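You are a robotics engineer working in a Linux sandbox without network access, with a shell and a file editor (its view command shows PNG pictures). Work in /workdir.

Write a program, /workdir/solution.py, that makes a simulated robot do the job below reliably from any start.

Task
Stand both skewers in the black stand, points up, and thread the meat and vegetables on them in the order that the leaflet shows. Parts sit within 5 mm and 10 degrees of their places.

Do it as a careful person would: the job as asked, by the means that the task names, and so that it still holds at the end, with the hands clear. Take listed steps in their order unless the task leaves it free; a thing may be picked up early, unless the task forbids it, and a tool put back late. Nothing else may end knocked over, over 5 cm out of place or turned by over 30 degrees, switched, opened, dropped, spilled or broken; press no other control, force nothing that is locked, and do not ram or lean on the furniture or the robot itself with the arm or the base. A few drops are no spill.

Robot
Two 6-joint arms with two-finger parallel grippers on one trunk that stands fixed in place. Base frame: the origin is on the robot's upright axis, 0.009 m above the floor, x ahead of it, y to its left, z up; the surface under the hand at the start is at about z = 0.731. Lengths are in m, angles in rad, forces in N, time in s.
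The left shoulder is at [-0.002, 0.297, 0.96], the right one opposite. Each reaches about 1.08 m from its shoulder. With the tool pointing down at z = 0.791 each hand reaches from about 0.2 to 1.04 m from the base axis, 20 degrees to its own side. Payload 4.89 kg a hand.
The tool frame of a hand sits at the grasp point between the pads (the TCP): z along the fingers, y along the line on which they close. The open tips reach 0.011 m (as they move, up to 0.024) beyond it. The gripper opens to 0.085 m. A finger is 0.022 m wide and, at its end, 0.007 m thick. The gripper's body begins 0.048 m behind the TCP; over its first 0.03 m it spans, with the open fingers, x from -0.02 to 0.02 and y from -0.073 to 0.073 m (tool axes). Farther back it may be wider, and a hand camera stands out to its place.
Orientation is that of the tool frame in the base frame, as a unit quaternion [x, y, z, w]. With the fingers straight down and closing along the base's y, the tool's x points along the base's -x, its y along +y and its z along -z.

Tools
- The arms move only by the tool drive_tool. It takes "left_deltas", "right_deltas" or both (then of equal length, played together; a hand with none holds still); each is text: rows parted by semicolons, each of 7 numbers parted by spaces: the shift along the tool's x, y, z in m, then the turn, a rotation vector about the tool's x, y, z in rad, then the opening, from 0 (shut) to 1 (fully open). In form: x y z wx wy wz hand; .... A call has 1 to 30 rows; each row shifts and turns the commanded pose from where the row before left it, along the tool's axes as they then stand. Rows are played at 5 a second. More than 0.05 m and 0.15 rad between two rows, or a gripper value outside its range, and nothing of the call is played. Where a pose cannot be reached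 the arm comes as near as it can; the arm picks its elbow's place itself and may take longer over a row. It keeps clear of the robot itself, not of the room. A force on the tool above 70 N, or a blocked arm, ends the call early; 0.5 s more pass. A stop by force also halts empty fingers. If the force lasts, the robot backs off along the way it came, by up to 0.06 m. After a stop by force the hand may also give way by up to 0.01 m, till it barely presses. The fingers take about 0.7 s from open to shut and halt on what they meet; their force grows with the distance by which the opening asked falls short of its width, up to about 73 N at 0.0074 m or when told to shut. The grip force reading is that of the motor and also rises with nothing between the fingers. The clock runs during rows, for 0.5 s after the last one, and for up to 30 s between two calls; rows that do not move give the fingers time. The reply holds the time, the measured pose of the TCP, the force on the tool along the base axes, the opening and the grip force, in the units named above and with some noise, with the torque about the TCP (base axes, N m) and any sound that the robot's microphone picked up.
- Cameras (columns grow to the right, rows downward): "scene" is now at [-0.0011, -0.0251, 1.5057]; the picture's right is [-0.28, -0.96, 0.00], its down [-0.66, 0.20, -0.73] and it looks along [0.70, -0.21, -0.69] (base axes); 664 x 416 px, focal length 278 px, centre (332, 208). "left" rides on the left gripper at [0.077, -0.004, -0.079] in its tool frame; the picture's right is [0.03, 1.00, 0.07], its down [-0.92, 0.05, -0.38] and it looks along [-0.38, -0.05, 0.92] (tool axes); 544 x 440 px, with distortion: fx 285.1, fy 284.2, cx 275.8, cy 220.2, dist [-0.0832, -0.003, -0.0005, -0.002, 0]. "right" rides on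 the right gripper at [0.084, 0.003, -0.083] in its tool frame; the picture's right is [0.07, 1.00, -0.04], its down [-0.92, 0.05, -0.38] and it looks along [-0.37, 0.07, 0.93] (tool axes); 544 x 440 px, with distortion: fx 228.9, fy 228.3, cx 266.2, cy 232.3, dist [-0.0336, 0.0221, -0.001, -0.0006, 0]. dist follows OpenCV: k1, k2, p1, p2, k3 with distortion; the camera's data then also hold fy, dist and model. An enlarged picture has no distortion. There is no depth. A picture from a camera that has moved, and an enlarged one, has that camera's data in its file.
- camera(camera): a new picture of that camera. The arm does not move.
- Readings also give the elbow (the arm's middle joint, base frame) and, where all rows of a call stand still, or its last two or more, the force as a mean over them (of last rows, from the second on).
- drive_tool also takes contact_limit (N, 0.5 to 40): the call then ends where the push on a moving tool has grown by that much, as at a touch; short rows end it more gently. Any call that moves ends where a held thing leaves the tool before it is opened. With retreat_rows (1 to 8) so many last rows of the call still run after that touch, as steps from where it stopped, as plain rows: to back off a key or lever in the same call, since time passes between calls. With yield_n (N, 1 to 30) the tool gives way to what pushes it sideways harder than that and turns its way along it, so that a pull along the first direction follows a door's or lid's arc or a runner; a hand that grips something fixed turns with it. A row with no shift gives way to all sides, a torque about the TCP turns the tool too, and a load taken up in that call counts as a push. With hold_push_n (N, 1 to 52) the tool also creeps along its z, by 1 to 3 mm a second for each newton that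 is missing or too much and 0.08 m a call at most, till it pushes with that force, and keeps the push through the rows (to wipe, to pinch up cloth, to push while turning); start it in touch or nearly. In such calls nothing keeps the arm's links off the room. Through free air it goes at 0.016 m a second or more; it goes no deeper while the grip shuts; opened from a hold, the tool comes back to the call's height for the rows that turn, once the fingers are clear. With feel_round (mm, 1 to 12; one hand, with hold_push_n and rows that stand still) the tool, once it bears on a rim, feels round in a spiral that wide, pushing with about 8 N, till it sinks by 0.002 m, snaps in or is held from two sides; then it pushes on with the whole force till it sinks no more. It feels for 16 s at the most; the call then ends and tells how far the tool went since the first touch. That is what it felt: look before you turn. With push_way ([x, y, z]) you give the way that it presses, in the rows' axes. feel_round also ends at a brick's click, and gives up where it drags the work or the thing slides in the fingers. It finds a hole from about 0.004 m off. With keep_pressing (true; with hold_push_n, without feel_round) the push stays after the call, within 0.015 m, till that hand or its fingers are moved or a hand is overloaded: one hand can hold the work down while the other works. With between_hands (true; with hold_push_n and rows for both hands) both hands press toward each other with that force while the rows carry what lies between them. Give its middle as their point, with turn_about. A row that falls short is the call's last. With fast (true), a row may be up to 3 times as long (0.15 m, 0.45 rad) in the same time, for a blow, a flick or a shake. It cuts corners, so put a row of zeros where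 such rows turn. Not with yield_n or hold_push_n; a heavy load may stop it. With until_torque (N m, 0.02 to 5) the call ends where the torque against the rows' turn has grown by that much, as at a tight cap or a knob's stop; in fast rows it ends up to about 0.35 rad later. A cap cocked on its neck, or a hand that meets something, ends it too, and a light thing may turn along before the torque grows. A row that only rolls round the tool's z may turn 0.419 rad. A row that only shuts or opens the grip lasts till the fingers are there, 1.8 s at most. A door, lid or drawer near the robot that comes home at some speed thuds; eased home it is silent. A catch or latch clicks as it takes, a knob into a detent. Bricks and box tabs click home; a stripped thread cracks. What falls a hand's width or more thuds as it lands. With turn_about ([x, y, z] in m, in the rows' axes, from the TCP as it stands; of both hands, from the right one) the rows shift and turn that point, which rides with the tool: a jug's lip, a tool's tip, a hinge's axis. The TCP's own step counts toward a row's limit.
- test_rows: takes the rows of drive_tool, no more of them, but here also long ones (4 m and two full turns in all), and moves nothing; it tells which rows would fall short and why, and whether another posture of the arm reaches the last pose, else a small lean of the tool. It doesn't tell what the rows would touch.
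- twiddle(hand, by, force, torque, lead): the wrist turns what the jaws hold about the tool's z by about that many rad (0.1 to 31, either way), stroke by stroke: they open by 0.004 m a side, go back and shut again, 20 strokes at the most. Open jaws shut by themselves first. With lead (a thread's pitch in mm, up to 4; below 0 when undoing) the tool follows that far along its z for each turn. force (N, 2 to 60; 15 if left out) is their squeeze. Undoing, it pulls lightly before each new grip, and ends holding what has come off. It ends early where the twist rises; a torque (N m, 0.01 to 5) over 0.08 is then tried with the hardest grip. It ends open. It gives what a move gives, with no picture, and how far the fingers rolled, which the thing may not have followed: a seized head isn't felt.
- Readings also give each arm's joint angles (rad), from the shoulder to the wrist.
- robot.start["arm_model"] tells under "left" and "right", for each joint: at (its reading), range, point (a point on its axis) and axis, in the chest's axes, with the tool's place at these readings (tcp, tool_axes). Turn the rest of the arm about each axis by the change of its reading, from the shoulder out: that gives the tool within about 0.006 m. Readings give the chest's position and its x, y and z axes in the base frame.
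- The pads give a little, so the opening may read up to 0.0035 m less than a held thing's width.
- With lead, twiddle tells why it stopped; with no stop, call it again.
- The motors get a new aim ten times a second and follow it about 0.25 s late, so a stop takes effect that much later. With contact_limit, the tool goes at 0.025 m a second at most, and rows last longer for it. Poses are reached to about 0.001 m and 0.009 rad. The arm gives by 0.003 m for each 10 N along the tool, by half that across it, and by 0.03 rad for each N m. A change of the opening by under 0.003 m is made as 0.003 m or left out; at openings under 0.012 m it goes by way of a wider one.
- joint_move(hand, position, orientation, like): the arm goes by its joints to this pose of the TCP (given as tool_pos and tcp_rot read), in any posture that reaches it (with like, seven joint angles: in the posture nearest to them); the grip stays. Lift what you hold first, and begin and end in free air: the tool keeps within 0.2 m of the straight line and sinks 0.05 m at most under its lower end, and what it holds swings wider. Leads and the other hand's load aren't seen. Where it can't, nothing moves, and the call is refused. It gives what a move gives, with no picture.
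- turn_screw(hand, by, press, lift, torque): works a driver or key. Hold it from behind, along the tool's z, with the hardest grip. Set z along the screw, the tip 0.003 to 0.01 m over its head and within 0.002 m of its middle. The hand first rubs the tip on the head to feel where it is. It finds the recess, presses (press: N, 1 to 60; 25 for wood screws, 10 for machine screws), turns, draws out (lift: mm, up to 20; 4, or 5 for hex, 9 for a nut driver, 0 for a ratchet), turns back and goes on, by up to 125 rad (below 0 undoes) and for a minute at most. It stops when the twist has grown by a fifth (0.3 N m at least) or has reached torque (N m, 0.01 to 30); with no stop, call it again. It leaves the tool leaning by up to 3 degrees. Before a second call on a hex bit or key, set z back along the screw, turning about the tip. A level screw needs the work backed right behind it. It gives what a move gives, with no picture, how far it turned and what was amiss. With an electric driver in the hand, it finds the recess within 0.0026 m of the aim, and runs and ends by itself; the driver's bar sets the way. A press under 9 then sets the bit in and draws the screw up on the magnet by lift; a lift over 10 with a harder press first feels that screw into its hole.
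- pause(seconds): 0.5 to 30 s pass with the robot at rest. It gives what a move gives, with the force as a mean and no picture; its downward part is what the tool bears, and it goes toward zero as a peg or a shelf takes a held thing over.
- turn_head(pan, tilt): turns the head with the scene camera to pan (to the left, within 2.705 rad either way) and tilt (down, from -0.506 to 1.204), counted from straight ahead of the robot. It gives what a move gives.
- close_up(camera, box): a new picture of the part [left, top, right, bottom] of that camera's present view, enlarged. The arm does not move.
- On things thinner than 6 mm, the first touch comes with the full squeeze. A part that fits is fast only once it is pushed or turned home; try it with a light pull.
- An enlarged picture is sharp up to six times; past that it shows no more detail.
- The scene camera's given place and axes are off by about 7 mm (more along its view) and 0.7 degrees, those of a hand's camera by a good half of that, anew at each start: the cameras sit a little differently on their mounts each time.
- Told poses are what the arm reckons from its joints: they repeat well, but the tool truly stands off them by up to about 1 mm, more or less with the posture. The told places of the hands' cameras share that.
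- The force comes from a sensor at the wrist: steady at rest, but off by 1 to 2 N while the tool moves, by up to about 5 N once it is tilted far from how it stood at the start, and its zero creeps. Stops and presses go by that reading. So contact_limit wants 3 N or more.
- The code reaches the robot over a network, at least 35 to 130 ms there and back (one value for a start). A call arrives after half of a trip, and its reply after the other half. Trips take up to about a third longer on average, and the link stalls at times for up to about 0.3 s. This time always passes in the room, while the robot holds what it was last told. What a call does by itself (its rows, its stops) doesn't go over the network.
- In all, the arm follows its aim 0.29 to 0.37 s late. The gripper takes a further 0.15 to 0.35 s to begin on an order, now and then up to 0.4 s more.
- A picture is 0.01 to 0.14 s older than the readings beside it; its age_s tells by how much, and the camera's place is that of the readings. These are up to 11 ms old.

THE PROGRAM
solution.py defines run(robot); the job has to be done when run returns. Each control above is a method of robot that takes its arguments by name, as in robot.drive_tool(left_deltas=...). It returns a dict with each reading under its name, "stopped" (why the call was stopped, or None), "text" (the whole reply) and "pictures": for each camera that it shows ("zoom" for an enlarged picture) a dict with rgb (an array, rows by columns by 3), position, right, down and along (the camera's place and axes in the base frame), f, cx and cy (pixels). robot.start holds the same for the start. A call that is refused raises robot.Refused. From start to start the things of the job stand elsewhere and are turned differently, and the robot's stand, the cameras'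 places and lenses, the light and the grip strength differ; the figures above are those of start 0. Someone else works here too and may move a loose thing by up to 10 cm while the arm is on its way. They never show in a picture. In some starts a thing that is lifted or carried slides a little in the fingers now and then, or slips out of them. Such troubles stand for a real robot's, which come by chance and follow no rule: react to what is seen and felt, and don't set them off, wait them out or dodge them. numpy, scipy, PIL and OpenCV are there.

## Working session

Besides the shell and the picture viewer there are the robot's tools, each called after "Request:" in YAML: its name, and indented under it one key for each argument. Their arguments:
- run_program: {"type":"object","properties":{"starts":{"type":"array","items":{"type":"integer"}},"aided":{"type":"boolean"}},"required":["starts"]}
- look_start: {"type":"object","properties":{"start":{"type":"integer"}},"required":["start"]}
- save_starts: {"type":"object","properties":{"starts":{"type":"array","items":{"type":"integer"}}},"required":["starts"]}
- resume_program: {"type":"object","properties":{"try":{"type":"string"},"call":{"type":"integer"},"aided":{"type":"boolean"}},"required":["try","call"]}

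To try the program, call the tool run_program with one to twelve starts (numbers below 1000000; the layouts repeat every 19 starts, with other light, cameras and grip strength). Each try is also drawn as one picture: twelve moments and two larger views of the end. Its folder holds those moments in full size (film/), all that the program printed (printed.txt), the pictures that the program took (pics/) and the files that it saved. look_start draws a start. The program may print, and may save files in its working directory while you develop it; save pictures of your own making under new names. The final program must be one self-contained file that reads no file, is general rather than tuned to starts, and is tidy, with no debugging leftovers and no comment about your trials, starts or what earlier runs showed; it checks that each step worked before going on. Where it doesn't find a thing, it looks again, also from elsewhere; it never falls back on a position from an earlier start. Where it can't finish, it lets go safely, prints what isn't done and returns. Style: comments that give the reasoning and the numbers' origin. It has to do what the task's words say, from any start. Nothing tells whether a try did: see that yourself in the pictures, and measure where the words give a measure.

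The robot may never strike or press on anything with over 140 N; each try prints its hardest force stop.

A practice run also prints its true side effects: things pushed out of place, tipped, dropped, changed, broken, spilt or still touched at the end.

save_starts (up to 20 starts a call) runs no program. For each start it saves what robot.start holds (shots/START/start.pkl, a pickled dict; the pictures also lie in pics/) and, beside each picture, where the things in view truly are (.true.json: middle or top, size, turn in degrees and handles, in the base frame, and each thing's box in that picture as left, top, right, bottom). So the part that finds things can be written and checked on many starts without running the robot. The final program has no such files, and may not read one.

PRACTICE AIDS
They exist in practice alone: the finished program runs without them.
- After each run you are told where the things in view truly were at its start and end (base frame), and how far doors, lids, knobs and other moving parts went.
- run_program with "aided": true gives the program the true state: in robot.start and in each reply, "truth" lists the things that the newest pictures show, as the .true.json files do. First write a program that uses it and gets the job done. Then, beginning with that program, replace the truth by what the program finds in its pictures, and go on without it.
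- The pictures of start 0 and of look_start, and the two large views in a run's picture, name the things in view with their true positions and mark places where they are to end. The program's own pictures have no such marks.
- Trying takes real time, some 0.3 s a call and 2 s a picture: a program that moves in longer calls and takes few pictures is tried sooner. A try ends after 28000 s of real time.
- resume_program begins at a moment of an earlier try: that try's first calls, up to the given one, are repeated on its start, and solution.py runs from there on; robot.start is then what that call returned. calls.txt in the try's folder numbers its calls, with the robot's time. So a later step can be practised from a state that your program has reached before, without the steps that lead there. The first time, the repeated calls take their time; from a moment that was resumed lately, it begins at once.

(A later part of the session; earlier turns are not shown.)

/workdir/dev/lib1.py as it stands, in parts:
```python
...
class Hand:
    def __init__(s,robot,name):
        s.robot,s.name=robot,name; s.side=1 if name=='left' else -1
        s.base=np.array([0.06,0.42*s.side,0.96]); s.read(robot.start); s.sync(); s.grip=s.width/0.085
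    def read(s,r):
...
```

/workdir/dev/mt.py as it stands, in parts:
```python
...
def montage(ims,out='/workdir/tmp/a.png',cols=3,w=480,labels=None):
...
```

Request:
run_program:
  starts: [0,1,21,3,4,5,11,8,16,18]
  aided: true

```text
start 0: the program ran to its end; ended at 105 s after 99 calls; force stops 0; side effects: none; picture: runs/011_start0/film.png
truly, at the start (base frame, m): skewer stand middle [0.874, -0.188, 0.749], turned -102.0 degrees; steel skewer middle [0.685, -0.169, 0.758], turned 172.0 degrees; steel skewer middle [0.748, -0.177, 0.758], turned -176.0 degrees; red onion round middle [0.916, -0.496, 0.739], turned 24.0 degrees; lamb cube middle [0.781, 0.137, 0.745], turned -162.0 degrees; green pepper chunk middle [0.722, -0.564, 0.751], turned -19.0 degrees; lamb cube middle [0.681, -0.01, 0.745], turned 63.0 degrees; small tomato middle [0.927, -0.652, 0.747], turned -102.0 degrees; aubergine round middle [0.695, -0.513, 0.754], turned -8.0 degrees; kofte ball middle [0.828, -0.004, 0.753], turned 148.0 degrees; aubergine round middle [0.757, -0.352, 0.754], turned 172.0 degrees; kofte ball middle [0.932, -0.028, 0.749], turned -121.0 degrees; small tomato middle [0.919, -0.581, 0.747], turned 91.0 degrees; vegetable board middle [0.765, -0.457, 0.736], turned -99.0 degrees; skewer rest middle [0.719, -0.152, 0.746], turned -103.0 degrees
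truly, at the end (base frame, m): skewer stand middle [0.874, -0.188, 0.749], turned -102.0 degrees; steel skewer middle [0.685, -0.169, 0.758], turned 172.0 degrees; steel skewer middle [0.748, -0.177, 0.758], turned -176.0 degrees; red onion round middle [0.916, -0.496, 0.739], turned 24.0 degrees; lamb cube middle [0.781, 0.137, 0.745], turned -162.0 degrees; green pepper chunk middle [0.722, -0.564, 0.751], turned -19.0 degrees; lamb cube middle [0.681, -0.01, 0.745], turned 63.0 degrees; small tomato middle [0.927, -0.652, 0.747], turned -102.0 degrees; aubergine round middle [0.695, -0.513, 0.754], turned -8.0 degrees; kofte ball middle [0.828, -0.004, 0.753], turned 148.0 degrees; aubergine round middle [0.757, -0.352, 0.754], turned 172.0 degrees; kofte ball middle [0.932, -0.028, 0.749], turned -121.0 degrees; small tomato middle [0.919, -0.581, 0.747], turned 91.0 degrees

start 1: the program crashed; ended at 0 s after 1 calls; force stops 0; side effects: none; picture: runs/011_start1/film.png
truly, at the start (base frame, m): skewer stand middle [0.883, -0.041, 0.764], turned 120.0 degrees; steel skewer middle [0.684, -0.044, 0.773], turned -170.0 degrees; steel skewer middle [0.744, -0.039, 0.773], turned -170.0 degrees; red onion round middle [0.92, -0.233, 0.764], turned -29.0 degrees; lamb cube middle [0.655, 0.18, 0.76], turned -22.0 degrees; green pepper chunk middle [1.027, -0.303, 0.756], turned -73.0 degrees; lamb cube middle [0.785, 0.125, 0.76], turned 76.0 degrees; small tomato middle [0.625, -0.119, 0.762], turned -141.0 degrees; aubergine round middle [0.707, -0.299, 0.759], turned -110.0 degrees; kofte ball middle [0.6, 0.043, 0.758], turned 141.0 degrees; aubergine round middle [0.935, -0.397, 0.769], turned -13.0 degrees; kofte ball middle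 [0.626, 0.262, 0.758], turned -142.0 degrees; small tomato middle [0.82, -0.431, 0.772], turned 3.0 degrees; skewer rest middle [0.712, -0.017, 0.761], turned -85.0 degrees; vegetable board middle [0.874, -0.338, 0.751], turned -89.0 degrees; meat board middle [0.826, 0.25, 0.751], turned -85.0 degrees
truly, at the end (base frame, m): skewer stand middle [0.883, -0.041, 0.764], turned 120.0 degrees; steel skewer middle [0.684, -0.044, 0.773], turned -170.0 degrees; steel skewer middle [0.744, -0.039, 0.773], turned -170.0 degrees; red onion round middle [0.92, -0.233, 0.764], turned -29.0 degrees; lamb cube middle [0.655, 0.18, 0.76], turned -22.0 degrees; green pepper chunk middle [1.027, -0.303, 0.756], turned -73.0 degrees; lamb cube middle [0.785, 0.125, 0.76], turned 76.0 degrees; small tomato middle [0.625, -0.119, 0.762], turned -141.0 degrees; aubergine round middle [0.707, -0.299, 0.759], turned -110.0 degrees; kofte ball middle [0.6, 0.043, 0.758], turned 141.0 degrees; aubergine round middle [0.935, -0.397, 0.769], turned -13.0 degrees; kofte ball middle [0.626, 0.262, 0.758], turned -142.0 degrees; small tomato middle [0.82, -0.431, 0.772], turned 3.0 degrees; skewer rest middle [0.712, -0.017, 0.761], turned -85.0 degrees; vegetable board middle [0.874, -0.338, 0.751], turned -89.0 degrees; meat board middle [0.826, 0.25, 0.751], turned -85.0 degrees
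Traceback (most recent call last):
  File "solution.py", line 12, in run
    for h in (L,Rt): h.move(h.cP+max(0,1.06-h.cP[2])*Z); h.jump(park[h],tool(0,0)); h.pic()
                     ~~~~~~^^^^^^^^^^^^^^^^^^^^^^^^^^^^
  File "/workdir/dev/lib1.py", line 40, in move
    r=s.robot.drive_tool(**{s.name+'_deltas':';'.join(' '.join('%.6f'%v for v in row) for row in rows[i:i+30])},**kw)
Refused: 1.002353 is not a number from 0 to 1

start 21: the program crashed; ended at 0 s after 1 calls; force stops 0; side effects: none; picture: runs/011_start21/film.png
truly, at the start (base frame, m): 
truly, at the end (base frame, m): 
Traceback (most recent call last):
  File "solution.py", line 12, in run
    for h in (L,Rt): h.move(h.cP+max(0,1.06-h.cP[2])*Z); h.jump(park[h],tool(0,0)); h.pic()
                     ~~~~~~^^^^^^^^^^^^^^^^^^^^^^^^^^^^
  File "/workdir/dev/lib1.py", line 40, in move
    r=s.robot.drive_tool(**{s.name+'_deltas':';'.join(' '.join('%.6f'%v for v in row) for row in rows[i:i+30])},**kw)
Refused: 1.002353 is not a number from 0 to 1

start 3: the program crashed; ended at 0 s after 1 calls; force stops 0; side effects: none; picture: runs/011_start3/film.png
truly, at the start (base frame, m): skewer stand middle [0.846, -0.235, 0.752], turned -91.0 degrees; steel skewer middle [0.615, -0.226, 0.761], turned 176.0 degrees; steel skewer middle [0.68, -0.218, 0.761], turned -171.0 degrees; red onion round middle [0.754, -0.715, 0.742], turned -170.0 degrees; lamb cube middle [0.708, 0.039, 0.758], turned 9.0 degrees; green pepper chunk middle [0.597, -0.38, 0.744], turned -124.0 degrees; lamb cube middle [0.796, -0.488, 0.758], turned -58.0 degrees; small tomato middle [0.674, -0.488, 0.75], turned -59.0 degrees; aubergine round middle [0.899, -0.535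, 0.757], turned 100.0 degrees; kofte ball middle [0.904, -0.051, 0.746], turned -50.0 degrees; aubergine round middle [0.82, -0.402, 0.757], turned 178.0 degrees; kofte ball middle [0.985, 0.135, 0.746], turned 6.0 degrees; small tomato middle [0.695, -0.015, 0.76], turned 25.0 degrees; meat board middle [0.729, 0.033, 0.739], turned -79.0 degrees; skewer rest middle [0.648, -0.195, 0.749], turned -86.0 degrees
truly, at the end (base frame, m): skewer stand middle [0.846, -0.235, 0.752], turned -91.0 degrees; steel skewer middle [0.615, -0.226, 0.761], turned 176.0 degrees; steel skewer middle [0.68, -0.218, 0.761], turned -171.0 degrees; red onion round middle [0.754, -0.715, 0.742], turned -170.0 degrees; lamb cube middle [0.708, 0.039, 0.758], turned 9.0 degrees; green pepper chunk middle [0.597, -0.38, 0.744], turned -124.0 degrees; lamb cube middle [0.796, -0.488, 0.758], turned -58.0 degrees; small tomato middle [0.674, -0.488, 0.75], turned -59.0 degrees; aubergine round middle [0.899, -0.535, 0.757], turned 100.0 degrees; kofte ball middle [0.904, -0.051, 0.746], turned -50.0 degrees; aubergine round middle [0.82, -0.402, 0.757], turned 178.0 degrees; kofte ball middle [0.985, 0.135, 0.746], turned 6.0 degrees; small tomato middle [0.695, -0.015, 0.76], turned 25.0 degrees; meat board middle [0.729, 0.033, 0.739], turned -79.0 degrees; skewer rest middle [0.648, -0.195, 0.749], turned -86.0 degrees
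Traceback (most recent call last):
  File "solution.py", line 12, in run
    for h in (L,Rt): h.move(h.cP+max(0,1.06-h.cP[2])*Z); h.jump(park[h],tool(0,0)); h.pic()
                     ~~~~~~^^^^^^^^^^^^^^^^^^^^^^^^^^^^
  File "/workdir/dev/lib1.py", line 40, in move
    r=s.robot.drive_tool(**{s.name+'_deltas':';'.join(' '.join('%.6f'%v for v in row) for row in rows[i:i+30])},**kw)
Refused: 1.001176 is not a number from 0 to 1

start 4: the program crashed; ended at 0 s after 1 calls; force stops 0; side effects: none; picture: runs/011_start4/film.png
truly, at the start (base frame, m): skewer stand middle [0.855, -0.288, 0.754], turned -103.0 degrees; steel skewer middle [0.648, -0.26, 0.763], turned 170.0 degrees; steel skewer middle [0.695, -0.294, 0.763], turned 159.0 degrees; red onion round middle [0.662, -0.607, 0.744], turned -80.0 degrees; lamb cube middle [0.91, -0.082, 0.76], turned -3.0 degrees; green pepper chunk middle [0.888, -0.679, 0.756], turned -94.0 degrees; lamb cube middle [0.825, -0.08, 0.76], turned 134.0 degrees; small tomato middle [0.837, -0.52, 0.762], turned 141.0 degrees; aubergine round middle [0.92, -0.576, 0.759], turned -17.0 degrees; kofte ball middle [0.78, -0.019, 0.758], turned 29.0 degrees; aubergine round middle [0.732, -0.526, 0.749], turned -8.0 degrees; kofte ball middle [0.961, 0.026, 0.748], turned 89.0 degrees; small tomato middle [0.622, -0.541, 0.752], turned -8.0 degrees; meat board middle [0.814, -0.035, 0.741], turned -77.0 degrees; skewer rest middle [0.679, -0.258, 0.751], turned -116.0 degrees
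truly, at the end (base frame, m): skewer stand middle [0.855, -0.288, 0.754], turned -103.0 degrees; steel skewer middle [0.648, -0.26, 0.763], turned 170.0 degrees; steel skewer middle [0.695, -0.294, 0.763], turned 159.0 degrees; red onion round middle [0.662, -0.607, 0.744], turned -80.0 degrees; lamb cube middle [0.91, -0.082, 0.76], turned -3.0 degrees; green pepper chunk middle [0.888, -0.679, 0.756], turned -94.0 degrees; lamb cube middle [0.825, -0.08, 0.76], turned 134.0 degrees; small tomato middle [0.837, -0.52, 0.762], turned 141.0 degrees; aubergine round middle [0.92, -0.576, 0.759], turned -17.0 degrees; kofte ball middle [0.78, -0.019, 0.758], turned 29.0 degrees; aubergine round middle [0.732, -0.526, 0.749], turned -8.0 degrees; kofte ball middle [0.961, 0.026, 0.748], turned 89.0 degrees; small tomato middle [0.622, -0.541, 0.752], turned -8.0 degrees; meat board middle [0.814, -0.035, 0.741], turned -77.0 degrees; skewer rest middle [0.679, -0.258, 0.751], turned -116.0 degrees
Traceback (most recent call last):
  File "solution.py", line 12, in run
    for h in (L,Rt): h.move(h.cP+max(0,1.06-h.cP[2])*Z); h.jump(park[h],tool(0,0)); h.pic()
                     ~~~~~~^^^^^^^^^^^^^^^^^^^^^^^^^^^^
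  File "/workdir/dev/lib1.py", line 40, in move
    r=s.robot.drive_tool(**{s.name+'_deltas':';'.join(' '.join('%.6f'%v for v in row) for row in rows[i:i+30])},**kw)
Refused: 1.001176 is not a number from 0 to 1

start 5: the program crashed; ended at 0 s after 1 calls; force stops 0; side effects: none; picture: runs/011_start5/film.png
truly, at the start (base frame, m): skewer stand middle [0.894, -0.078, 0.75], turned -85.0 degrees; steel skewer middle [0.655, -0.106, 0.759], turned 174.0 degrees; steel skewer middle [0.713, -0.118, 0.759], turned 174.0 degrees; red onion round middle [0.753, -0.331, 0.75], turned 161.0 degrees; lamb cube middle [0.919, 0.083, 0.75], turned -19.0 degrees; green pepper chunk middle [0.916, -0.232, 0.742], turned 17.0 degrees; lamb cube middle [0.833, 0.235, 0.756], turned 179.0 degrees; aubergine round middle [0.998, -0.392, 0.745], turned 154.0 degrees; kofte ball middle [0.676, 0.062, 0.744], turned 158.0 degrees; aubergine round middle [0.712, -0.42, 0.745], turned -101.0 degrees; kofte ball middle [0.93, 0.297, 0.744], turned -80.0 degrees; small tomato middle [0.881, -0.456, 0.758], turned -32.0 degrees; skewer rest middle [0.689, -0.088, 0.747], turned -101.0 degrees; vegetable board middle [0.838, -0.385, 0.737], turned -74.0 degrees; meat board middle [0.82, 0.173, 0.737], turned -95.0 degrees
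truly, at the end (base frame, m): skewer stand middle [0.894, -0.078, 0.75], turned -85.0 degrees; steel skewer middle [0.655, -0.106, 0.759], turned 174.0 degrees; steel skewer middle [0.713, -0.118, 0.759], turned 174.0 degrees; red onion round middle [0.753, -0.331, 0.75], turned 161.0 degrees; lamb cube middle [0.919, 0.083, 0.75], turned -19.0 degrees; green pepper chunk middle [0.916, -0.232, 0.742], turned 17.0 degrees; lamb cube middle [0.833, 0.235, 0.756], turned 179.0 degrees; aubergine round middle [0.998, -0.392, 0.745], turned 154.0 degrees; kofte ball middle [0.676, 0.062, 0.744], turned 158.0 degrees; aubergine round middle [0.712, -0.42, 0.745], turned -101.0 degrees; kofte ball middle [0.93, 0.297, 0.744], turned -80.0 degrees; small tomato middle [0.881, -0.456, 0.758], turned -32.0 degrees; skewer rest middle [0.689, -0.088, 0.747], turned -101.0 degrees; vegetable board middle [0.838, -0.385, 0.737], turned -74.0 degrees; meat board middle [0.82, 0.173, 0.737], turned -95.0 degrees
Traceback (most recent call last):
  File "solution.py", line 12, in run
    for h in (L,Rt): h.move(h.cP+max(0,1.06-h.cP[2])*Z); h.jump(park[h],tool(0,0)); h.pic()
                     ~~~~~~^^^^^^^^^^^^^^^^^^^^^^^^^^^^
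  File "/workdir/dev/lib1.py", line 40, in move
    r=s.robot.drive_tool(**{s.name+'_deltas':';'.join(' '.join('%.6f'%v for v in row) for row in rows[i:i+30])},**kw)
Refused: 1.002353 is not a number from 0 to 1

start 11: the program crashed; ended at 0 s after 1 calls; force stops 0; side effects: none; picture: runs/011_start11/film.png
truly, at the start (base frame, m): skewer stand middle [0.872, -0.002, 0.762], turned -75.0 degrees; steel skewer middle [0.66, -0.064, 0.771], turned -160.0 degrees; steel skewer middle [0.718, -0.049, 0.771], turned -160.0 degrees; red onion round middle [0.693, -0.223, 0.752], turned 72.0 degrees; lamb cube middle [0.946, 0.333, 0.758], turned 93.0 degrees; green pepper chunk middle [0.733, -0.271, 0.76], turned 73.0 degrees; lamb cube middle [0.674, 0.126, 0.758], turned -137.0 degrees; small tomato middle [0.984, -0.215, 0.76], turned 22.0 degrees; aubergine round middle [0.859, -0.362, 0.767], turned 17.0 degrees; kofte ball middle [0.702, 0.306, 0.76], turned 75.0 degrees; aubergine round middle [0.704, -0.502, 0.757], turned 53.0 degrees; kofte ball middle [0.775, 0.367, 0.761], turned -47.0 degrees; small tomato middle [0.679, -0.301, 0.76], turned 39.0 degrees; skewer rest middle [0.683, -0.033, 0.759], turned -75.0 degrees; meat board middle [0.84, 0.272, 0.749], turned -64.0 degrees; vegetable board middle [0.865, -0.34, 0.749], turned -78.0 degrees
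truly, at the end (base frame, m): skewer stand middle [0.872, -0.002, 0.762], turned -75.0 degrees; steel skewer middle [0.66, -0.064, 0.771], turned -160.0 degrees; steel skewer middle [0.718, -0.049, 0.771], turned -160.0 degrees; red onion round middle [0.693, -0.223, 0.752], turned 72.0 degrees; lamb cube middle [0.946, 0.333, 0.758], turned 93.0 degrees; green pepper chunk middle [0.733, -0.271, 0.76], turned 73.0 degrees; lamb cube middle [0.674, 0.126, 0.758], turned -137.0 degrees; small tomato middle [0.984, -0.215, 0.76], turned 22.0 degrees; aubergine round middle [0.859, -0.362, 0.767], turned 17.0 degrees; kofte ball middle [0.702, 0.306, 0.76], turned 75.0 degrees; aubergine round middle [0.704, -0.502, 0.757], turned 53.0 degrees; kofte ball middle [0.775, 0.367, 0.761], turned -47.0 degrees; small tomato middle [0.679, -0.301, 0.76], turned 39.0 degrees; skewer rest middle [0.683, -0.033, 0.759], turned -75.0 degrees; meat board middle [0.84, 0.272, 0.749], turned -64.0 degrees; vegetable board middle [0.865, -0.34, 0.749], turned -78.0 degrees
Traceback (most recent call last):
  File "solution.py", line 12, in run
    for h in (L,Rt): h.move(h.cP+max(0,1.06-h.cP[2])*Z); h.jump(park[h],tool(0,0)); h.pic()
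                     ~~~~~~^^^^^^^^^^^^^^^^^^^^^^^^^^^^
  File "/workdir/dev/lib1.py", line 40, in move
    r=s.robot.drive_tool(**{s.name+'_deltas':';'.join(' '.join('%.6f'%v for v in row) for row in rows[i:i+30])},**kw)
Refused: 1.001176 is not a number from 0 to 1

start 8: the program crashed; ended at 0 s after 1 calls; force stops 0; side effects: none; picture: runs/011_start8/film.png
truly, at the start (base frame, m): skewer stand middle [0.857, -0.078, 0.753], turned -88.0 degrees; steel skewer middle [0.689, -0.081, 0.762], turned -4.0 degrees; steel skewer middle [0.752, -0.091, 0.762], turned -173.0 degrees; red onion round middle [0.972, -0.409, 0.743], turned 29.0 degrees; lamb cube middle [0.718, 0.202, 0.749], turned 71.0 degrees; green pepper chunk middle [0.949, -0.206, 0.745], turned -110.0 degrees; lamb cube middle [0.665, 0.1, 0.749], turned -39.0 degrees; small tomato middle [0.656, -0.284, 0.751], turned 116.0 degrees; aubergine round middle [0.86, -0.56, 0.758], turned -149.0 degrees; kofte ball middle [0.888, 0.26, 0.757], turned -100.0 degrees; aubergine round middle [0.832, -0.369, 0.758], turned 94.0 degrees; kofte ball middle [0.831, 0.333, 0.747], turned -19.0 degrees; small tomato middle [0.762, -0.321, 0.761], turned 19.0 degrees; skewer rest middle [0.713, -0.059, 0.75], turned -94.0 degrees; meat board middle [0.891, 0.179, 0.74], turned -90.0 degrees
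truly, at the end (base frame, m): skewer stand middle [0.857, -0.078, 0.753], turned -88.0 degrees; steel skewer middle [0.689, -0.081, 0.762], turned -4.0 degrees; steel skewer middle [0.752, -0.091, 0.762], turned -173.0 degrees; red onion round middle [0.972, -0.409, 0.743], turned 29.0 degrees; lamb cube middle [0.718, 0.202, 0.749], turned 71.0 degrees; green pepper chunk middle [0.949, -0.206, 0.745], turned -110.0 degrees; lamb cube middle [0.665, 0.1, 0.749], turned -39.0 degrees; small tomato middle [0.656, -0.284, 0.751], turned 116.0 degrees; aubergine round middle [0.86, -0.56, 0.758], turned -149.0 degrees; kofte ball middle [0.888, 0.26, 0.757], turned -100.0 degrees; aubergine round middle [0.832, -0.369, 0.758], turned 94.0 degrees; kofte ball middle [0.831, 0.333, 0.747], turned -19.0 degrees; small tomato middle [0.762, -0.321, 0.761], turned 19.0 degrees; skewer rest middle [0.713, -0.059, 0.75], turned -94.0 degrees; meat board middle [0.891, 0.179, 0.74], turned -90.0 degrees
Traceback (most recent call last):
  File "solution.py", line 12, in run
    for h in (L,Rt): h.move(h.cP+max(0,1.06-h.cP[2])*Z); h.jump(park[h],tool(0,0)); h.pic()
                     ~~~~~~^^^^^^^^^^^^^^^^^^^^^^^^^^^^
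  File "/workdir/dev/lib1.py", line 40, in move
    r=s.robot.drive_tool(**{s.name+'_deltas':';'.join(' '.join('%.6f'%v for v in row) for row in rows[i:i+30])},**kw)
Refused: 1.002353 is not a number from 0 to 1

start 16: the program crashed; ended at 0 s after 1 calls; force stops 0; side effects: none; picture: runs/011_start16/film.png
truly, at the start (base frame, m): skewer stand middle [0.911, -0.069, 0.76], turned -74.0 degrees; steel skewer middle [0.716, -0.135, 0.769], turned -72.0 degrees; steel skewer middle [0.769, -0.096, 0.769], turned -147.0 degrees; red onion round middle [0.714, -0.287, 0.75], turned 34.0 degrees; lamb cube middle [0.661, 0.046, 0.756], turned 55.0 degrees; green pepper chunk middle [0.808, 0.153, 0.762], turned -138.0 degrees; lamb cube middle [0.848, -0.379, 0.766], turned -75.0 degrees; small tomato middle [1.026, -0.436, 0.758], turned -103.0 degrees; aubergine round middle [0.691, -0.372, 0.755], turned 19.0 degrees; kofte ball middle [0.73, 0.075, 0.759], turned -83.0 degrees; aubergine round middle [0.905, -0.517, 0.765], turned -45.0 degrees; kofte ball middle [0.789, 0.226, 0.764], turned -151.0 degrees; small tomato middle [0.75, -0.551, 0.758], turned 41.0 degrees; skewer rest middle [0.731, -0.088, 0.757], turned -63.0 degrees; meat board middle [0.812, 0.184, 0.747], turned -93.0 degrees; vegetable board middle [0.893, -0.398, 0.747], turned -81.0 degrees
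truly, at the end (base frame, m): skewer stand middle [0.911, -0.069, 0.76], turned -74.0 degrees; steel skewer middle [0.716, -0.135, 0.769], turned -72.0 degrees; steel skewer middle [0.769, -0.096, 0.769], turned -147.0 degrees; red onion round middle [0.714, -0.287, 0.75], turned 34.0 degrees; lamb cube middle [0.661, 0.046, 0.756], turned 55.0 degrees; green pepper chunk middle [0.808, 0.153, 0.762], turned -138.0 degrees; lamb cube middle [0.848, -0.379, 0.766], turned -75.0 degrees; small tomato middle [1.026, -0.436, 0.758], turned -103.0 degrees; aubergine round middle [0.691, -0.372, 0.755], turned 19.0 degrees; kofte ball middle [0.73, 0.075, 0.759], turned -83.0 degrees; aubergine round middle [0.905, -0.517, 0.765], turned -45.0 degrees; kofte ball middle [0.789, 0.226, 0.764], turned -151.0 degrees; small tomato middle [0.75, -0.551, 0.758], turned 41.0 degrees; skewer rest middle [0.731, -0.088, 0.757], turned -63.0 degrees; meat board middle [0.812, 0.184, 0.747], turned -93.0 degrees; vegetable board middle [0.893, -0.398, 0.747], turned -81.0 degrees
Traceback (most recent call last):
  File "solution.py", line 12, in run
    for h in (L,Rt): h.move(h.cP+max(0,1.06-h.cP[2])*Z); h.jump(park[h],tool(0,0)); h.pic()
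                     ~~~~~~^^^^^^^^^^^^^^^^^^^^^^^^^^^^
  File "/workdir/dev/lib1.py", line 40, in move
    r=s.robot.drive_tool(**{s.name+'_deltas':';'.join(' '.join('%.6f'%v for v in row) for row in rows[i:i+30])},**kw)
Refused: 1.002353 is not a number from 0 to 1

start 18: the program crashed; ended at 0 s after 1 calls; force stops 0; side effects: none; picture: runs/011_start18/film.png
truly, at the start (base frame, m): skewer stand middle [0.876, -0.257, 0.753], turned -85.0 degrees; steel skewer middle [0.704, -0.252, 0.762], turned 180.0 degrees; steel skewer middle [0.764, -0.257, 0.762], turned 180.0 degrees; red onion round middle [0.946, -0.704, 0.743], turned 77.0 degrees; lamb cube middle [0.67, -0.015, 0.749], turned 124.0 degrees; green pepper chunk middle [0.992, -0.368, 0.745], turned -9.0 degrees; lamb cube middle [0.772, 0.123, 0.749], turned 170.0 degrees; small tomato middle [0.714, -0.761, 0.751], turned -43.0 degrees; aubergine round middle [0.812, -0.432, 0.758], turned 46.0 degrees; kofte ball middle [0.811, -0.019, 0.757], turned 169.0 degrees; aubergine round middle [0.893, -0.819, 0.748], turned -29.0 degrees; kofte ball middle [0.706, -0.085, 0.747], turned -27.0 degrees; small tomato middle [0.841, -0.501, 0.761], turned 65.0 degrees; vegetable board middle [0.794, -0.555, 0.74], turned -73.0 degrees; skewer rest middle [0.736, -0.23, 0.75], turned -96.0 degrees
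truly, at the end (base frame, m): skewer stand middle [0.876, -0.257, 0.753], turned -85.0 degrees; steel skewer middle [0.704, -0.252, 0.762], turned 180.0 degrees; steel skewer middle [0.764, -0.257, 0.762], turned 180.0 degrees; red onion round middle [0.946, -0.704, 0.743], turned 77.0 degrees; lamb cube middle [0.67, -0.015, 0.749], turned 124.0 degrees; green pepper chunk middle [0.992, -0.368, 0.745], turned -9.0 degrees; lamb cube middle [0.772, 0.123, 0.749], turned 170.0 degrees; small tomato middle [0.714, -0.761, 0.751], turned -43.0 degrees; aubergine round middle [0.812, -0.432, 0.758], turned 46.0 degrees; kofte ball middle [0.811, -0.019, 0.757], turned 169.0 degrees; aubergine round middle [0.893, -0.819, 0.748], turned -29.0 degrees; kofte ball middle [0.706, -0.085, 0.747], turned -27.0 degrees; small tomato middle [0.841, -0.501, 0.761], turned 65.0 degrees; vegetable board middle [0.794, -0.555, 0.74], turned -73.0 degrees; skewer rest middle [0.736, -0.23, 0.75], turned -96.0 degrees
Traceback (most recent call last):
  File "solution.py", line 12, in run
    for h in (L,Rt): h.move(h.cP+max(0,1.06-h.cP[2])*Z); h.jump(park[h],tool(0,0)); h.pic()
                     ~~~~~~^^^^^^^^^^^^^^^^^^^^^^^^^^^^
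  File "/workdir/dev/lib1.py", line 40, in move
    r=s.robot.drive_tool(**{s.name+'_deltas':';'.join(' '.join('%.6f'%v for v in row) for row in rows[i:i+30])},**kw)
Refused: 1.002353 is not a number from 0 to 1
```

```bash
cd /workdir; sed -i 's|s.grip=s.width/0.085|s.grip=min(1,s.width/0.085)|' dev/lib1.py
```

```text
(no output)
```

Request:
run_program:
  starts: [1,3,4,5,11,8,16,18]
  aided: true

```text
start 1: the program ran to its end; ended at 120 s after 99 calls; force stops 0; side effects: none; picture: runs/012_start1/film.png
truly, at the start (base frame, m): skewer stand middle [0.883, -0.041, 0.764], turned 120.0 degrees; steel skewer middle [0.684, -0.044, 0.773], turned -170.0 degrees; steel skewer middle [0.744, -0.039, 0.773], turned -170.0 degrees; red onion round middle [0.92, -0.233, 0.764], turned -29.0 degrees; lamb cube middle [0.655, 0.18, 0.76], turned -22.0 degrees; green pepper chunk middle [1.027, -0.303, 0.756], turned -73.0 degrees; lamb cube middle [0.785, 0.125, 0.76], turned 76.0 degrees; small tomato middle [0.625, -0.119, 0.762], turned -141.0 degrees; aubergine round middle [0.707, -0.299, 0.759], turned -110.0 degrees; kofte ball middle [0.6, 0.043, 0.758], turned 141.0 degrees; aubergine round middle [0.935, -0.397, 0.769], turned -13.0 degrees; kofte ball middle [0.626, 0.262, 0.758], turned -142.0 degrees; small tomato middle [0.82, -0.431, 0.772], turned 3.0 degrees; skewer rest middle [0.712, -0.017, 0.761], turned -85.0 degrees; vegetable board middle [0.874, -0.338, 0.751], turned -89.0 degrees; meat board middle [0.826, 0.25, 0.751], turned -85.0 degrees
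truly, at the end (base frame, m): skewer stand middle [0.883, -0.041, 0.764], turned 120.0 degrees; steel skewer middle [0.684, -0.044, 0.773], turned -170.0 degrees; steel skewer middle [0.744, -0.039, 0.773], turned -170.0 degrees; red onion round middle [0.92, -0.233, 0.764], turned -29.0 degrees; lamb cube middle [0.655, 0.18, 0.76], turned -22.0 degrees; green pepper chunk middle [1.027, -0.303, 0.756], turned -73.0 degrees; lamb cube middle [0.785, 0.125, 0.76], turned 76.0 degrees; small tomato middle [0.625, -0.119, 0.762], turned -141.0 degrees; aubergine round middle [0.707, -0.299, 0.759], turned -110.0 degrees; kofte ball middle [0.6, 0.043, 0.758], turned 141.0 degrees; aubergine round middle [0.935, -0.397, 0.769], turned -13.0 degrees; kofte ball middle [0.626, 0.262, 0.758], turned -142.0 degrees; small tomato middle [0.82, -0.431, 0.772], turned 3.0 degrees

start 3: the program ran to its end; ended at 110 s after 99 calls; force stops 0; side effects: none; picture: runs/012_start3/film.png
truly, at the start (base frame, m): skewer stand middle [0.846, -0.235, 0.752], turned -91.0 degrees; steel skewer middle [0.615, -0.226, 0.761], turned 176.0 degrees; steel skewer middle [0.68, -0.218, 0.761], turned -171.0 degrees; red onion round middle [0.754, -0.715, 0.742], turned -170.0 degrees; lamb cube middle [0.708, 0.039, 0.758], turned 9.0 degrees; green pepper chunk middle [0.597, -0.38, 0.744], turned -124.0 degrees; lamb cube middle [0.796, -0.488, 0.758], turned -58.0 degrees; small tomato middle [0.674, -0.488, 0.75], turned -59.0 degrees; aubergine round middle [0.899, -0.535, 0.757], turned 100.0 degrees; kofte ball middle [0.904, -0.051, 0.746], turned -50.0 degrees; aubergine round middle [0.82, -0.402, 0.757], turned 178.0 degrees; kofte ball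 middle [0.985, 0.135, 0.746], turned 6.0 degrees; small tomato middle [0.695, -0.015, 0.76], turned 25.0 degrees; meat board middle [0.729, 0.033, 0.739], turned -79.0 degrees; skewer rest middle [0.648, -0.195, 0.749], turned -86.0 degrees
truly, at the end (base frame, m): skewer stand middle [0.846, -0.235, 0.752], turned -91.0 degrees; steel skewer middle [0.615, -0.226, 0.761], turned 176.0 degrees; steel skewer middle [0.68, -0.218, 0.761], turned -171.0 degrees; red onion round middle [0.754, -0.715, 0.742], turned -170.0 degrees; lamb cube middle [0.708, 0.039, 0.758], turned 9.0 degrees; green pepper chunk middle [0.597, -0.38, 0.744], turned -124.0 degrees; lamb cube middle [0.796, -0.488, 0.758], turned -58.0 degrees; small tomato middle [0.674, -0.488, 0.75], turned -59.0 degrees; aubergine round middle [0.899, -0.535, 0.757], turned 100.0 degrees; kofte ball middle [0.904, -0.051, 0.746], turned -50.0 degrees; aubergine round middle [0.82, -0.402, 0.757], turned 178.0 degrees; kofte ball middle [0.985, 0.135, 0.746], turned 6.0 degrees; small tomato middle [0.695, -0.015, 0.76], turned 25.0 degrees

start 4: the program ran to its end; ended at 104 s after 99 calls; force stops 0; side effects: none; picture: runs/012_start4/film.png
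truly, at the start (base frame, m): skewer stand middle [0.855, -0.288, 0.754], turned -103.0 degrees; steel skewer middle [0.648, -0.26, 0.763], turned 170.0 degrees; steel skewer middle [0.695, -0.294, 0.763], turned 159.0 degrees; red onion round middle [0.662, -0.607, 0.744], turned -80.0 degrees; lamb cube middle [0.91, -0.082, 0.76], turned -3.0 degrees; green pepper chunk middle [0.888, -0.679, 0.756], turned -94.0 degrees; lamb cube middle [0.825, -0.08, 0.76], turned 134.0 degrees; small tomato middle [0.837, -0.52, 0.762], turned 141.0 degrees; aubergine round middle [0.92, -0.576, 0.759], turned -17.0 degrees; kofte ball middle [0.78, -0.019, 0.758], turned 29.0 degrees; aubergine round middle [0.732, -0.526, 0.749], turned -8.0 degrees; kofte ball middle [0.961, 0.026, 0.748], turned 89.0 degrees; small tomato middle [0.622, -0.541, 0.752], turned -8.0 degrees; meat board middle [0.814, -0.035, 0.741], turned -77.0 degrees; skewer rest middle [0.679, -0.258, 0.751], turned -116.0 degrees
truly, at the end (base frame, m): skewer stand middle [0.855, -0.288, 0.754], turned -103.0 degrees; steel skewer middle [0.648, -0.26, 0.763], turned 170.0 degrees; steel skewer middle [0.695, -0.294, 0.763], turned 159.0 degrees; red onion round middle [0.662, -0.607, 0.744], turned -80.0 degrees; lamb cube middle [0.91, -0.082, 0.76], turned -3.0 degrees; green pepper chunk middle [0.888, -0.679, 0.756], turned -94.0 degrees; lamb cube middle [0.825, -0.08, 0.76], turned 134.0 degrees; small tomato middle [0.837, -0.52, 0.762], turned 141.0 degrees; aubergine round middle [0.92, -0.576, 0.759], turned -17.0 degrees; kofte ball middle [0.78, -0.019, 0.758], turned 29.0 degrees; aubergine round middle [0.732, -0.526, 0.749], turned -8.0 degrees; kofte ball middle [0.961, 0.026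, 0.748], turned 89.0 degrees; small tomato middle [0.622, -0.541, 0.752], turned -8.0 degrees

start 5: the program ran to its end; ended at 110 s after 99 calls; force stops 0; side effects: none; picture: runs/012_start5/film.png
truly, at the start (base frame, m): skewer stand middle [0.894, -0.078, 0.75], turned -85.0 degrees; steel skewer middle [0.655, -0.106, 0.759], turned 174.0 degrees; steel skewer middle [0.713, -0.118, 0.759], turned 174.0 degrees; red onion round middle [0.753, -0.331, 0.75], turned 161.0 degrees; lamb cube middle [0.919, 0.083, 0.75], turned -19.0 degrees; green pepper chunk middle [0.916, -0.232, 0.742], turned 17.0 degrees; lamb cube middle [0.833, 0.235, 0.756], turned 179.0 degrees; aubergine round middle [0.998, -0.392, 0.745], turned 154.0 degrees; kofte ball middle [0.676, 0.062, 0.744], turned 158.0 degrees; aubergine round middle [0.712, -0.42, 0.745], turned -101.0 degrees; kofte ball middle [0.93, 0.297, 0.744], turned -80.0 degrees; small tomato middle [0.881, -0.456, 0.758], turned -32.0 degrees; skewer rest middle [0.689, -0.088, 0.747], turned -101.0 degrees; vegetable board middle [0.838, -0.385, 0.737], turned -74.0 degrees; meat board middle [0.82, 0.173, 0.737], turned -95.0 degrees
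truly, at the end (base frame, m): skewer stand middle [0.894, -0.078, 0.75], turned -85.0 degrees; steel skewer middle [0.655, -0.106, 0.759], turned 174.0 degrees; steel skewer middle [0.713, -0.118, 0.759], turned 174.0 degrees; red onion round middle [0.753, -0.331, 0.75], turned 161.0 degrees; lamb cube middle [0.919, 0.083, 0.75], turned -19.0 degrees; green pepper chunk middle [0.916, -0.232, 0.742], turned 17.0 degrees; lamb cube middle [0.833, 0.235, 0.756], turned 179.0 degrees; small tomato middle [0.862, -0.574, 0.748], turned 75.0 degrees; aubergine round middle [0.998, -0.392, 0.745], turned 154.0 degrees; kofte ball middle [0.676, 0.062, 0.744], turned 158.0 degrees; aubergine round middle [0.712, -0.42, 0.745], turned -101.0 degrees; kofte ball middle [0.93, 0.297, 0.744], turned -80.0 degrees; small tomato middle [0.881, -0.456, 0.758], turned -32.0 degrees

start 11: the program ran to its end; ended at 107 s after 99 calls; force stops 0; side effects: none; picture: runs/012_start11/film.png
truly, at the start (base frame, m): skewer stand middle [0.872, -0.002, 0.762], turned -75.0 degrees; steel skewer middle [0.66, -0.064, 0.771], turned -160.0 degrees; steel skewer middle [0.718, -0.049, 0.771], turned -160.0 degrees; red onion round middle [0.693, -0.223, 0.752], turned 72.0 degrees; lamb cube middle [0.946, 0.333, 0.758], turned 93.0 degrees; green pepper chunk middle [0.733, -0.271, 0.76], turned 73.0 degrees; lamb cube middle [0.674, 0.126, 0.758], turned -137.0 degrees; small tomato middle [0.984, -0.215, 0.76], turned 22.0 degrees; aubergine round middle [0.859, -0.362, 0.767], turned 17.0 degrees; kofte ball middle [0.702, 0.306, 0.76], turned 75.0 degrees; aubergine round middle [0.704, -0.502, 0.757], turned 53.0 degrees; kofte ball middle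 [0.775, 0.367, 0.761], turned -47.0 degrees; small tomato middle [0.679, -0.301, 0.76], turned 39.0 degrees; skewer rest middle [0.683, -0.033, 0.759], turned -75.0 degrees; meat board middle [0.84, 0.272, 0.749], turned -64.0 degrees; vegetable board middle [0.865, -0.34, 0.749], turned -78.0 degrees
truly, at the end (base frame, m): skewer stand middle [0.872, -0.002, 0.762], turned -75.0 degrees; steel skewer middle [0.66, -0.064, 0.771], turned -160.0 degrees; steel skewer middle [0.718, -0.049, 0.771], turned -160.0 degrees; red onion round middle [0.693, -0.223, 0.752], turned 72.0 degrees; lamb cube middle [0.946, 0.333, 0.758], turned 93.0 degrees; green pepper chunk middle [0.733, -0.271, 0.76], turned 73.0 degrees; lamb cube middle [0.674, 0.126, 0.758], turned -137.0 degrees; small tomato middle [0.984, -0.215, 0.76], turned 22.0 degrees; aubergine round middle [0.859, -0.362, 0.767], turned 17.0 degrees; kofte ball middle [0.702, 0.306, 0.76], turned 75.0 degrees; aubergine round middle [0.704, -0.502, 0.757], turned 53.0 degrees; kofte ball middle [0.775, 0.367, 0.761], turned -47.0 degrees; small tomato middle [0.679, -0.301, 0.76], turned 39.0 degrees

start 8: the program ran to its end; ended at 106 s after 99 calls; force stops 0; side effects: none; picture: runs/012_start8/film.png
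truly, at the start (base frame, m): skewer stand middle [0.857, -0.078, 0.753], turned -88.0 degrees; steel skewer middle [0.689, -0.081, 0.762], turned -4.0 degrees; steel skewer middle [0.752, -0.091, 0.762], turned -173.0 degrees; red onion round middle [0.972, -0.409, 0.743], turned 29.0 degrees; lamb cube middle [0.718, 0.202, 0.749], turned 71.0 degrees; green pepper chunk middle [0.949, -0.206, 0.745], turned -110.0 degrees; lamb cube middle [0.665, 0.1, 0.749], turned -39.0 degrees; small tomato middle [0.656, -0.284, 0.751], turned 116.0 degrees; aubergine round middle [0.86, -0.56, 0.758], turned -149.0 degrees; kofte ball middle [0.888, 0.26, 0.757], turned -100.0 degrees; aubergine round middle [0.832, -0.369, 0.758], turned 94.0 degrees; kofte ball middle [0.831, 0.333, 0.747], turned -19.0 degrees; small tomato middle [0.762, -0.321, 0.761], turned 19.0 degrees; skewer rest middle [0.713, -0.059, 0.75], turned -94.0 degrees; meat board middle [0.891, 0.179, 0.74], turned -90.0 degrees
truly, at the end (base frame, m): skewer stand middle [0.857, -0.078, 0.753], turned -88.0 degrees; steel skewer middle [0.689, -0.081, 0.762], turned -4.0 degrees; steel skewer middle [0.752, -0.091, 0.762], turned -173.0 degrees; red onion round middle [0.972, -0.409, 0.743], turned 29.0 degrees; lamb cube middle [0.718, 0.202, 0.749], turned 71.0 degrees; green pepper chunk middle [0.949, -0.206, 0.745], turned -110.0 degrees; lamb cube middle [0.665, 0.1, 0.749], turned -39.0 degrees; small tomato middle [0.656, -0.284, 0.751], turned 116.0 degrees; aubergine round middle [0.86, -0.56, 0.758], turned -149.0 degrees; kofte ball middle [0.888, 0.26, 0.757], turned -100.0 degrees; aubergine round middle [0.832, -0.369, 0.758], turned 94.0 degrees; kofte ball middle [0.831,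 0.333, 0.747], turned -19.0 degrees; small tomato middle [0.762, -0.321, 0.761], turned 19.0 degrees

start 16: the program ran to its end; ended at 109 s after 99 calls; force stops 0; side effects: none; picture: runs/012_start16/film.png
truly, at the start (base frame, m): skewer stand middle [0.911, -0.069, 0.76], turned -74.0 degrees; steel skewer middle [0.716, -0.135, 0.769], turned -72.0 degrees; steel skewer middle [0.769, -0.096, 0.769], turned -147.0 degrees; red onion round middle [0.714, -0.287, 0.75], turned 34.0 degrees; lamb cube middle [0.661, 0.046, 0.756], turned 55.0 degrees; green pepper chunk middle [0.808, 0.153, 0.762], turned -138.0 degrees; lamb cube middle [0.848, -0.379, 0.766], turned -75.0 degrees; small tomato middle [1.026, -0.436, 0.758], turned -103.0 degrees; aubergine round middle [0.691, -0.372, 0.755], turned 19.0 degrees; kofte ball middle [0.73, 0.075, 0.759], turned -83.0 degrees; aubergine round middle [0.905, -0.517, 0.765], turned -45.0 degrees; kofte ball middle [0.789, 0.226, 0.764], turned -151.0 degrees; small tomato middle [0.75, -0.551, 0.758], turned 41.0 degrees; skewer rest middle [0.731, -0.088, 0.757], turned -63.0 degrees; meat board middle [0.812, 0.184, 0.747], turned -93.0 degrees; vegetable board middle [0.893, -0.398, 0.747], turned -81.0 degrees
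truly, at the end (base frame, m): skewer stand middle [0.911, -0.069, 0.76], turned -74.0 degrees; steel skewer middle [0.716, -0.135, 0.769], turned -72.0 degrees; steel skewer middle [0.769, -0.096, 0.769], turned -147.0 degrees; red onion round middle [0.714, -0.287, 0.75], turned 34.0 degrees; lamb cube middle [0.661, 0.046, 0.756], turned 55.0 degrees; green pepper chunk middle [0.808, 0.153, 0.762], turned -138.0 degrees; lamb cube middle [0.848, -0.379, 0.766], turned -75.0 degrees; small tomato middle [1.026, -0.436, 0.758], turned -103.0 degrees; aubergine round middle [0.691, -0.372, 0.755], turned 19.0 degrees; kofte ball middle [0.73, 0.075, 0.759], turned -83.0 degrees; aubergine round middle [0.905, -0.517, 0.765], turned -45.0 degrees; kofte ball middle [0.789, 0.226, 0.764], turned -151.0 degrees; small tomato middle [0.75, -0.551, 0.758], turned 41.0 degrees

start 18: the program ran to its end; ended at 106 s after 99 calls; force stops 0; side effects: none; picture: runs/012_start18/film.png
truly, at the start (base frame, m): skewer stand middle [0.876, -0.257, 0.753], turned -85.0 degrees; steel skewer middle [0.704, -0.252, 0.762], turned 180.0 degrees; steel skewer middle [0.764, -0.257, 0.762], turned 180.0 degrees; red onion round middle [0.946, -0.704, 0.743], turned 77.0 degrees; lamb cube middle [0.67, -0.015, 0.749], turned 124.0 degrees; green pepper chunk middle [0.992, -0.368, 0.745], turned -9.0 degrees; lamb cube middle [0.772, 0.123, 0.749], turned 170.0 degrees; small tomato middle [0.714, -0.761, 0.751], turned -43.0 degrees; aubergine round middle [0.812, -0.432, 0.758], turned 46.0 degrees; kofte ball middle [0.811, -0.019, 0.757], turned 169.0 degrees; aubergine round middle [0.893, -0.819, 0.748], turned -29.0 degrees; kofte ball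 middle [0.706, -0.085, 0.747], turned -27.0 degrees; small tomato middle [0.841, -0.501, 0.761], turned 65.0 degrees; vegetable board middle [0.794, -0.555, 0.74], turned -73.0 degrees; skewer rest middle [0.736, -0.23, 0.75], turned -96.0 degrees
truly, at the end (base frame, m): skewer stand middle [0.876, -0.257, 0.753], turned -85.0 degrees; steel skewer middle [0.704, -0.252, 0.762], turned 180.0 degrees; steel skewer middle [0.764, -0.257, 0.762], turned 180.0 degrees; red onion round middle [0.946, -0.704, 0.743], turned 77.0 degrees; lamb cube middle [0.67, -0.015, 0.749], turned 124.0 degrees; green pepper chunk middle [0.992, -0.368, 0.745], turned -9.0 degrees; lamb cube middle [0.772, 0.123, 0.749], turned 170.0 degrees; small tomato middle [0.714, -0.761, 0.751], turned -43.0 degrees; aubergine round middle [0.812, -0.432, 0.758], turned 46.0 degrees; kofte ball middle [0.811, -0.019, 0.757], turned 169.0 degrees; aubergine round middle [0.893, -0.819, 0.748], turned -29.0 degrees; kofte ball middle [0.706, -0.085, 0.747], turned -27.0 degrees; small tomato middle [0.841, -0.501, 0.761], turned 65.0 degrees
```

```bash
cd /workdir; cat > dev/data.py <<'E'
import pickle,cv2,glob,numpy as np
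def load(d):
    o=pickle.load(open(d+'/out.pkl','rb'))
    for k,p in o.items():
        if isinstance(p,dict) and 'rgb' in p: p['rgb']=cv2.imdecode(p['rgb'],1)
    return o
DIRS=['/workdir/runs/011_start0']+sorted(glob.glob('/workdir/runs/012_start*'))
def bgr(p): return np.ascontiguousarray(p['rgb'][...,::-1])
E
cat > tmp/g.py <<'E'
import sys; sys.path.insert(0,'/workdir/dev')
from data import *; from mt import montage
ims=[];lab=[]
for d in DIRS[2],DIRS[6]:
    o=load(d)
    for k in ('tile0','tile1','tile2','left_svz0','right_svz0','right_sv2'): ims.append(bgr(o[k])); lab.append(d[-7:]+k)
montage(ims,cols=3,w=520,labels=lab)
E
python3 tmp/g.py
```

```text
(no output)
```

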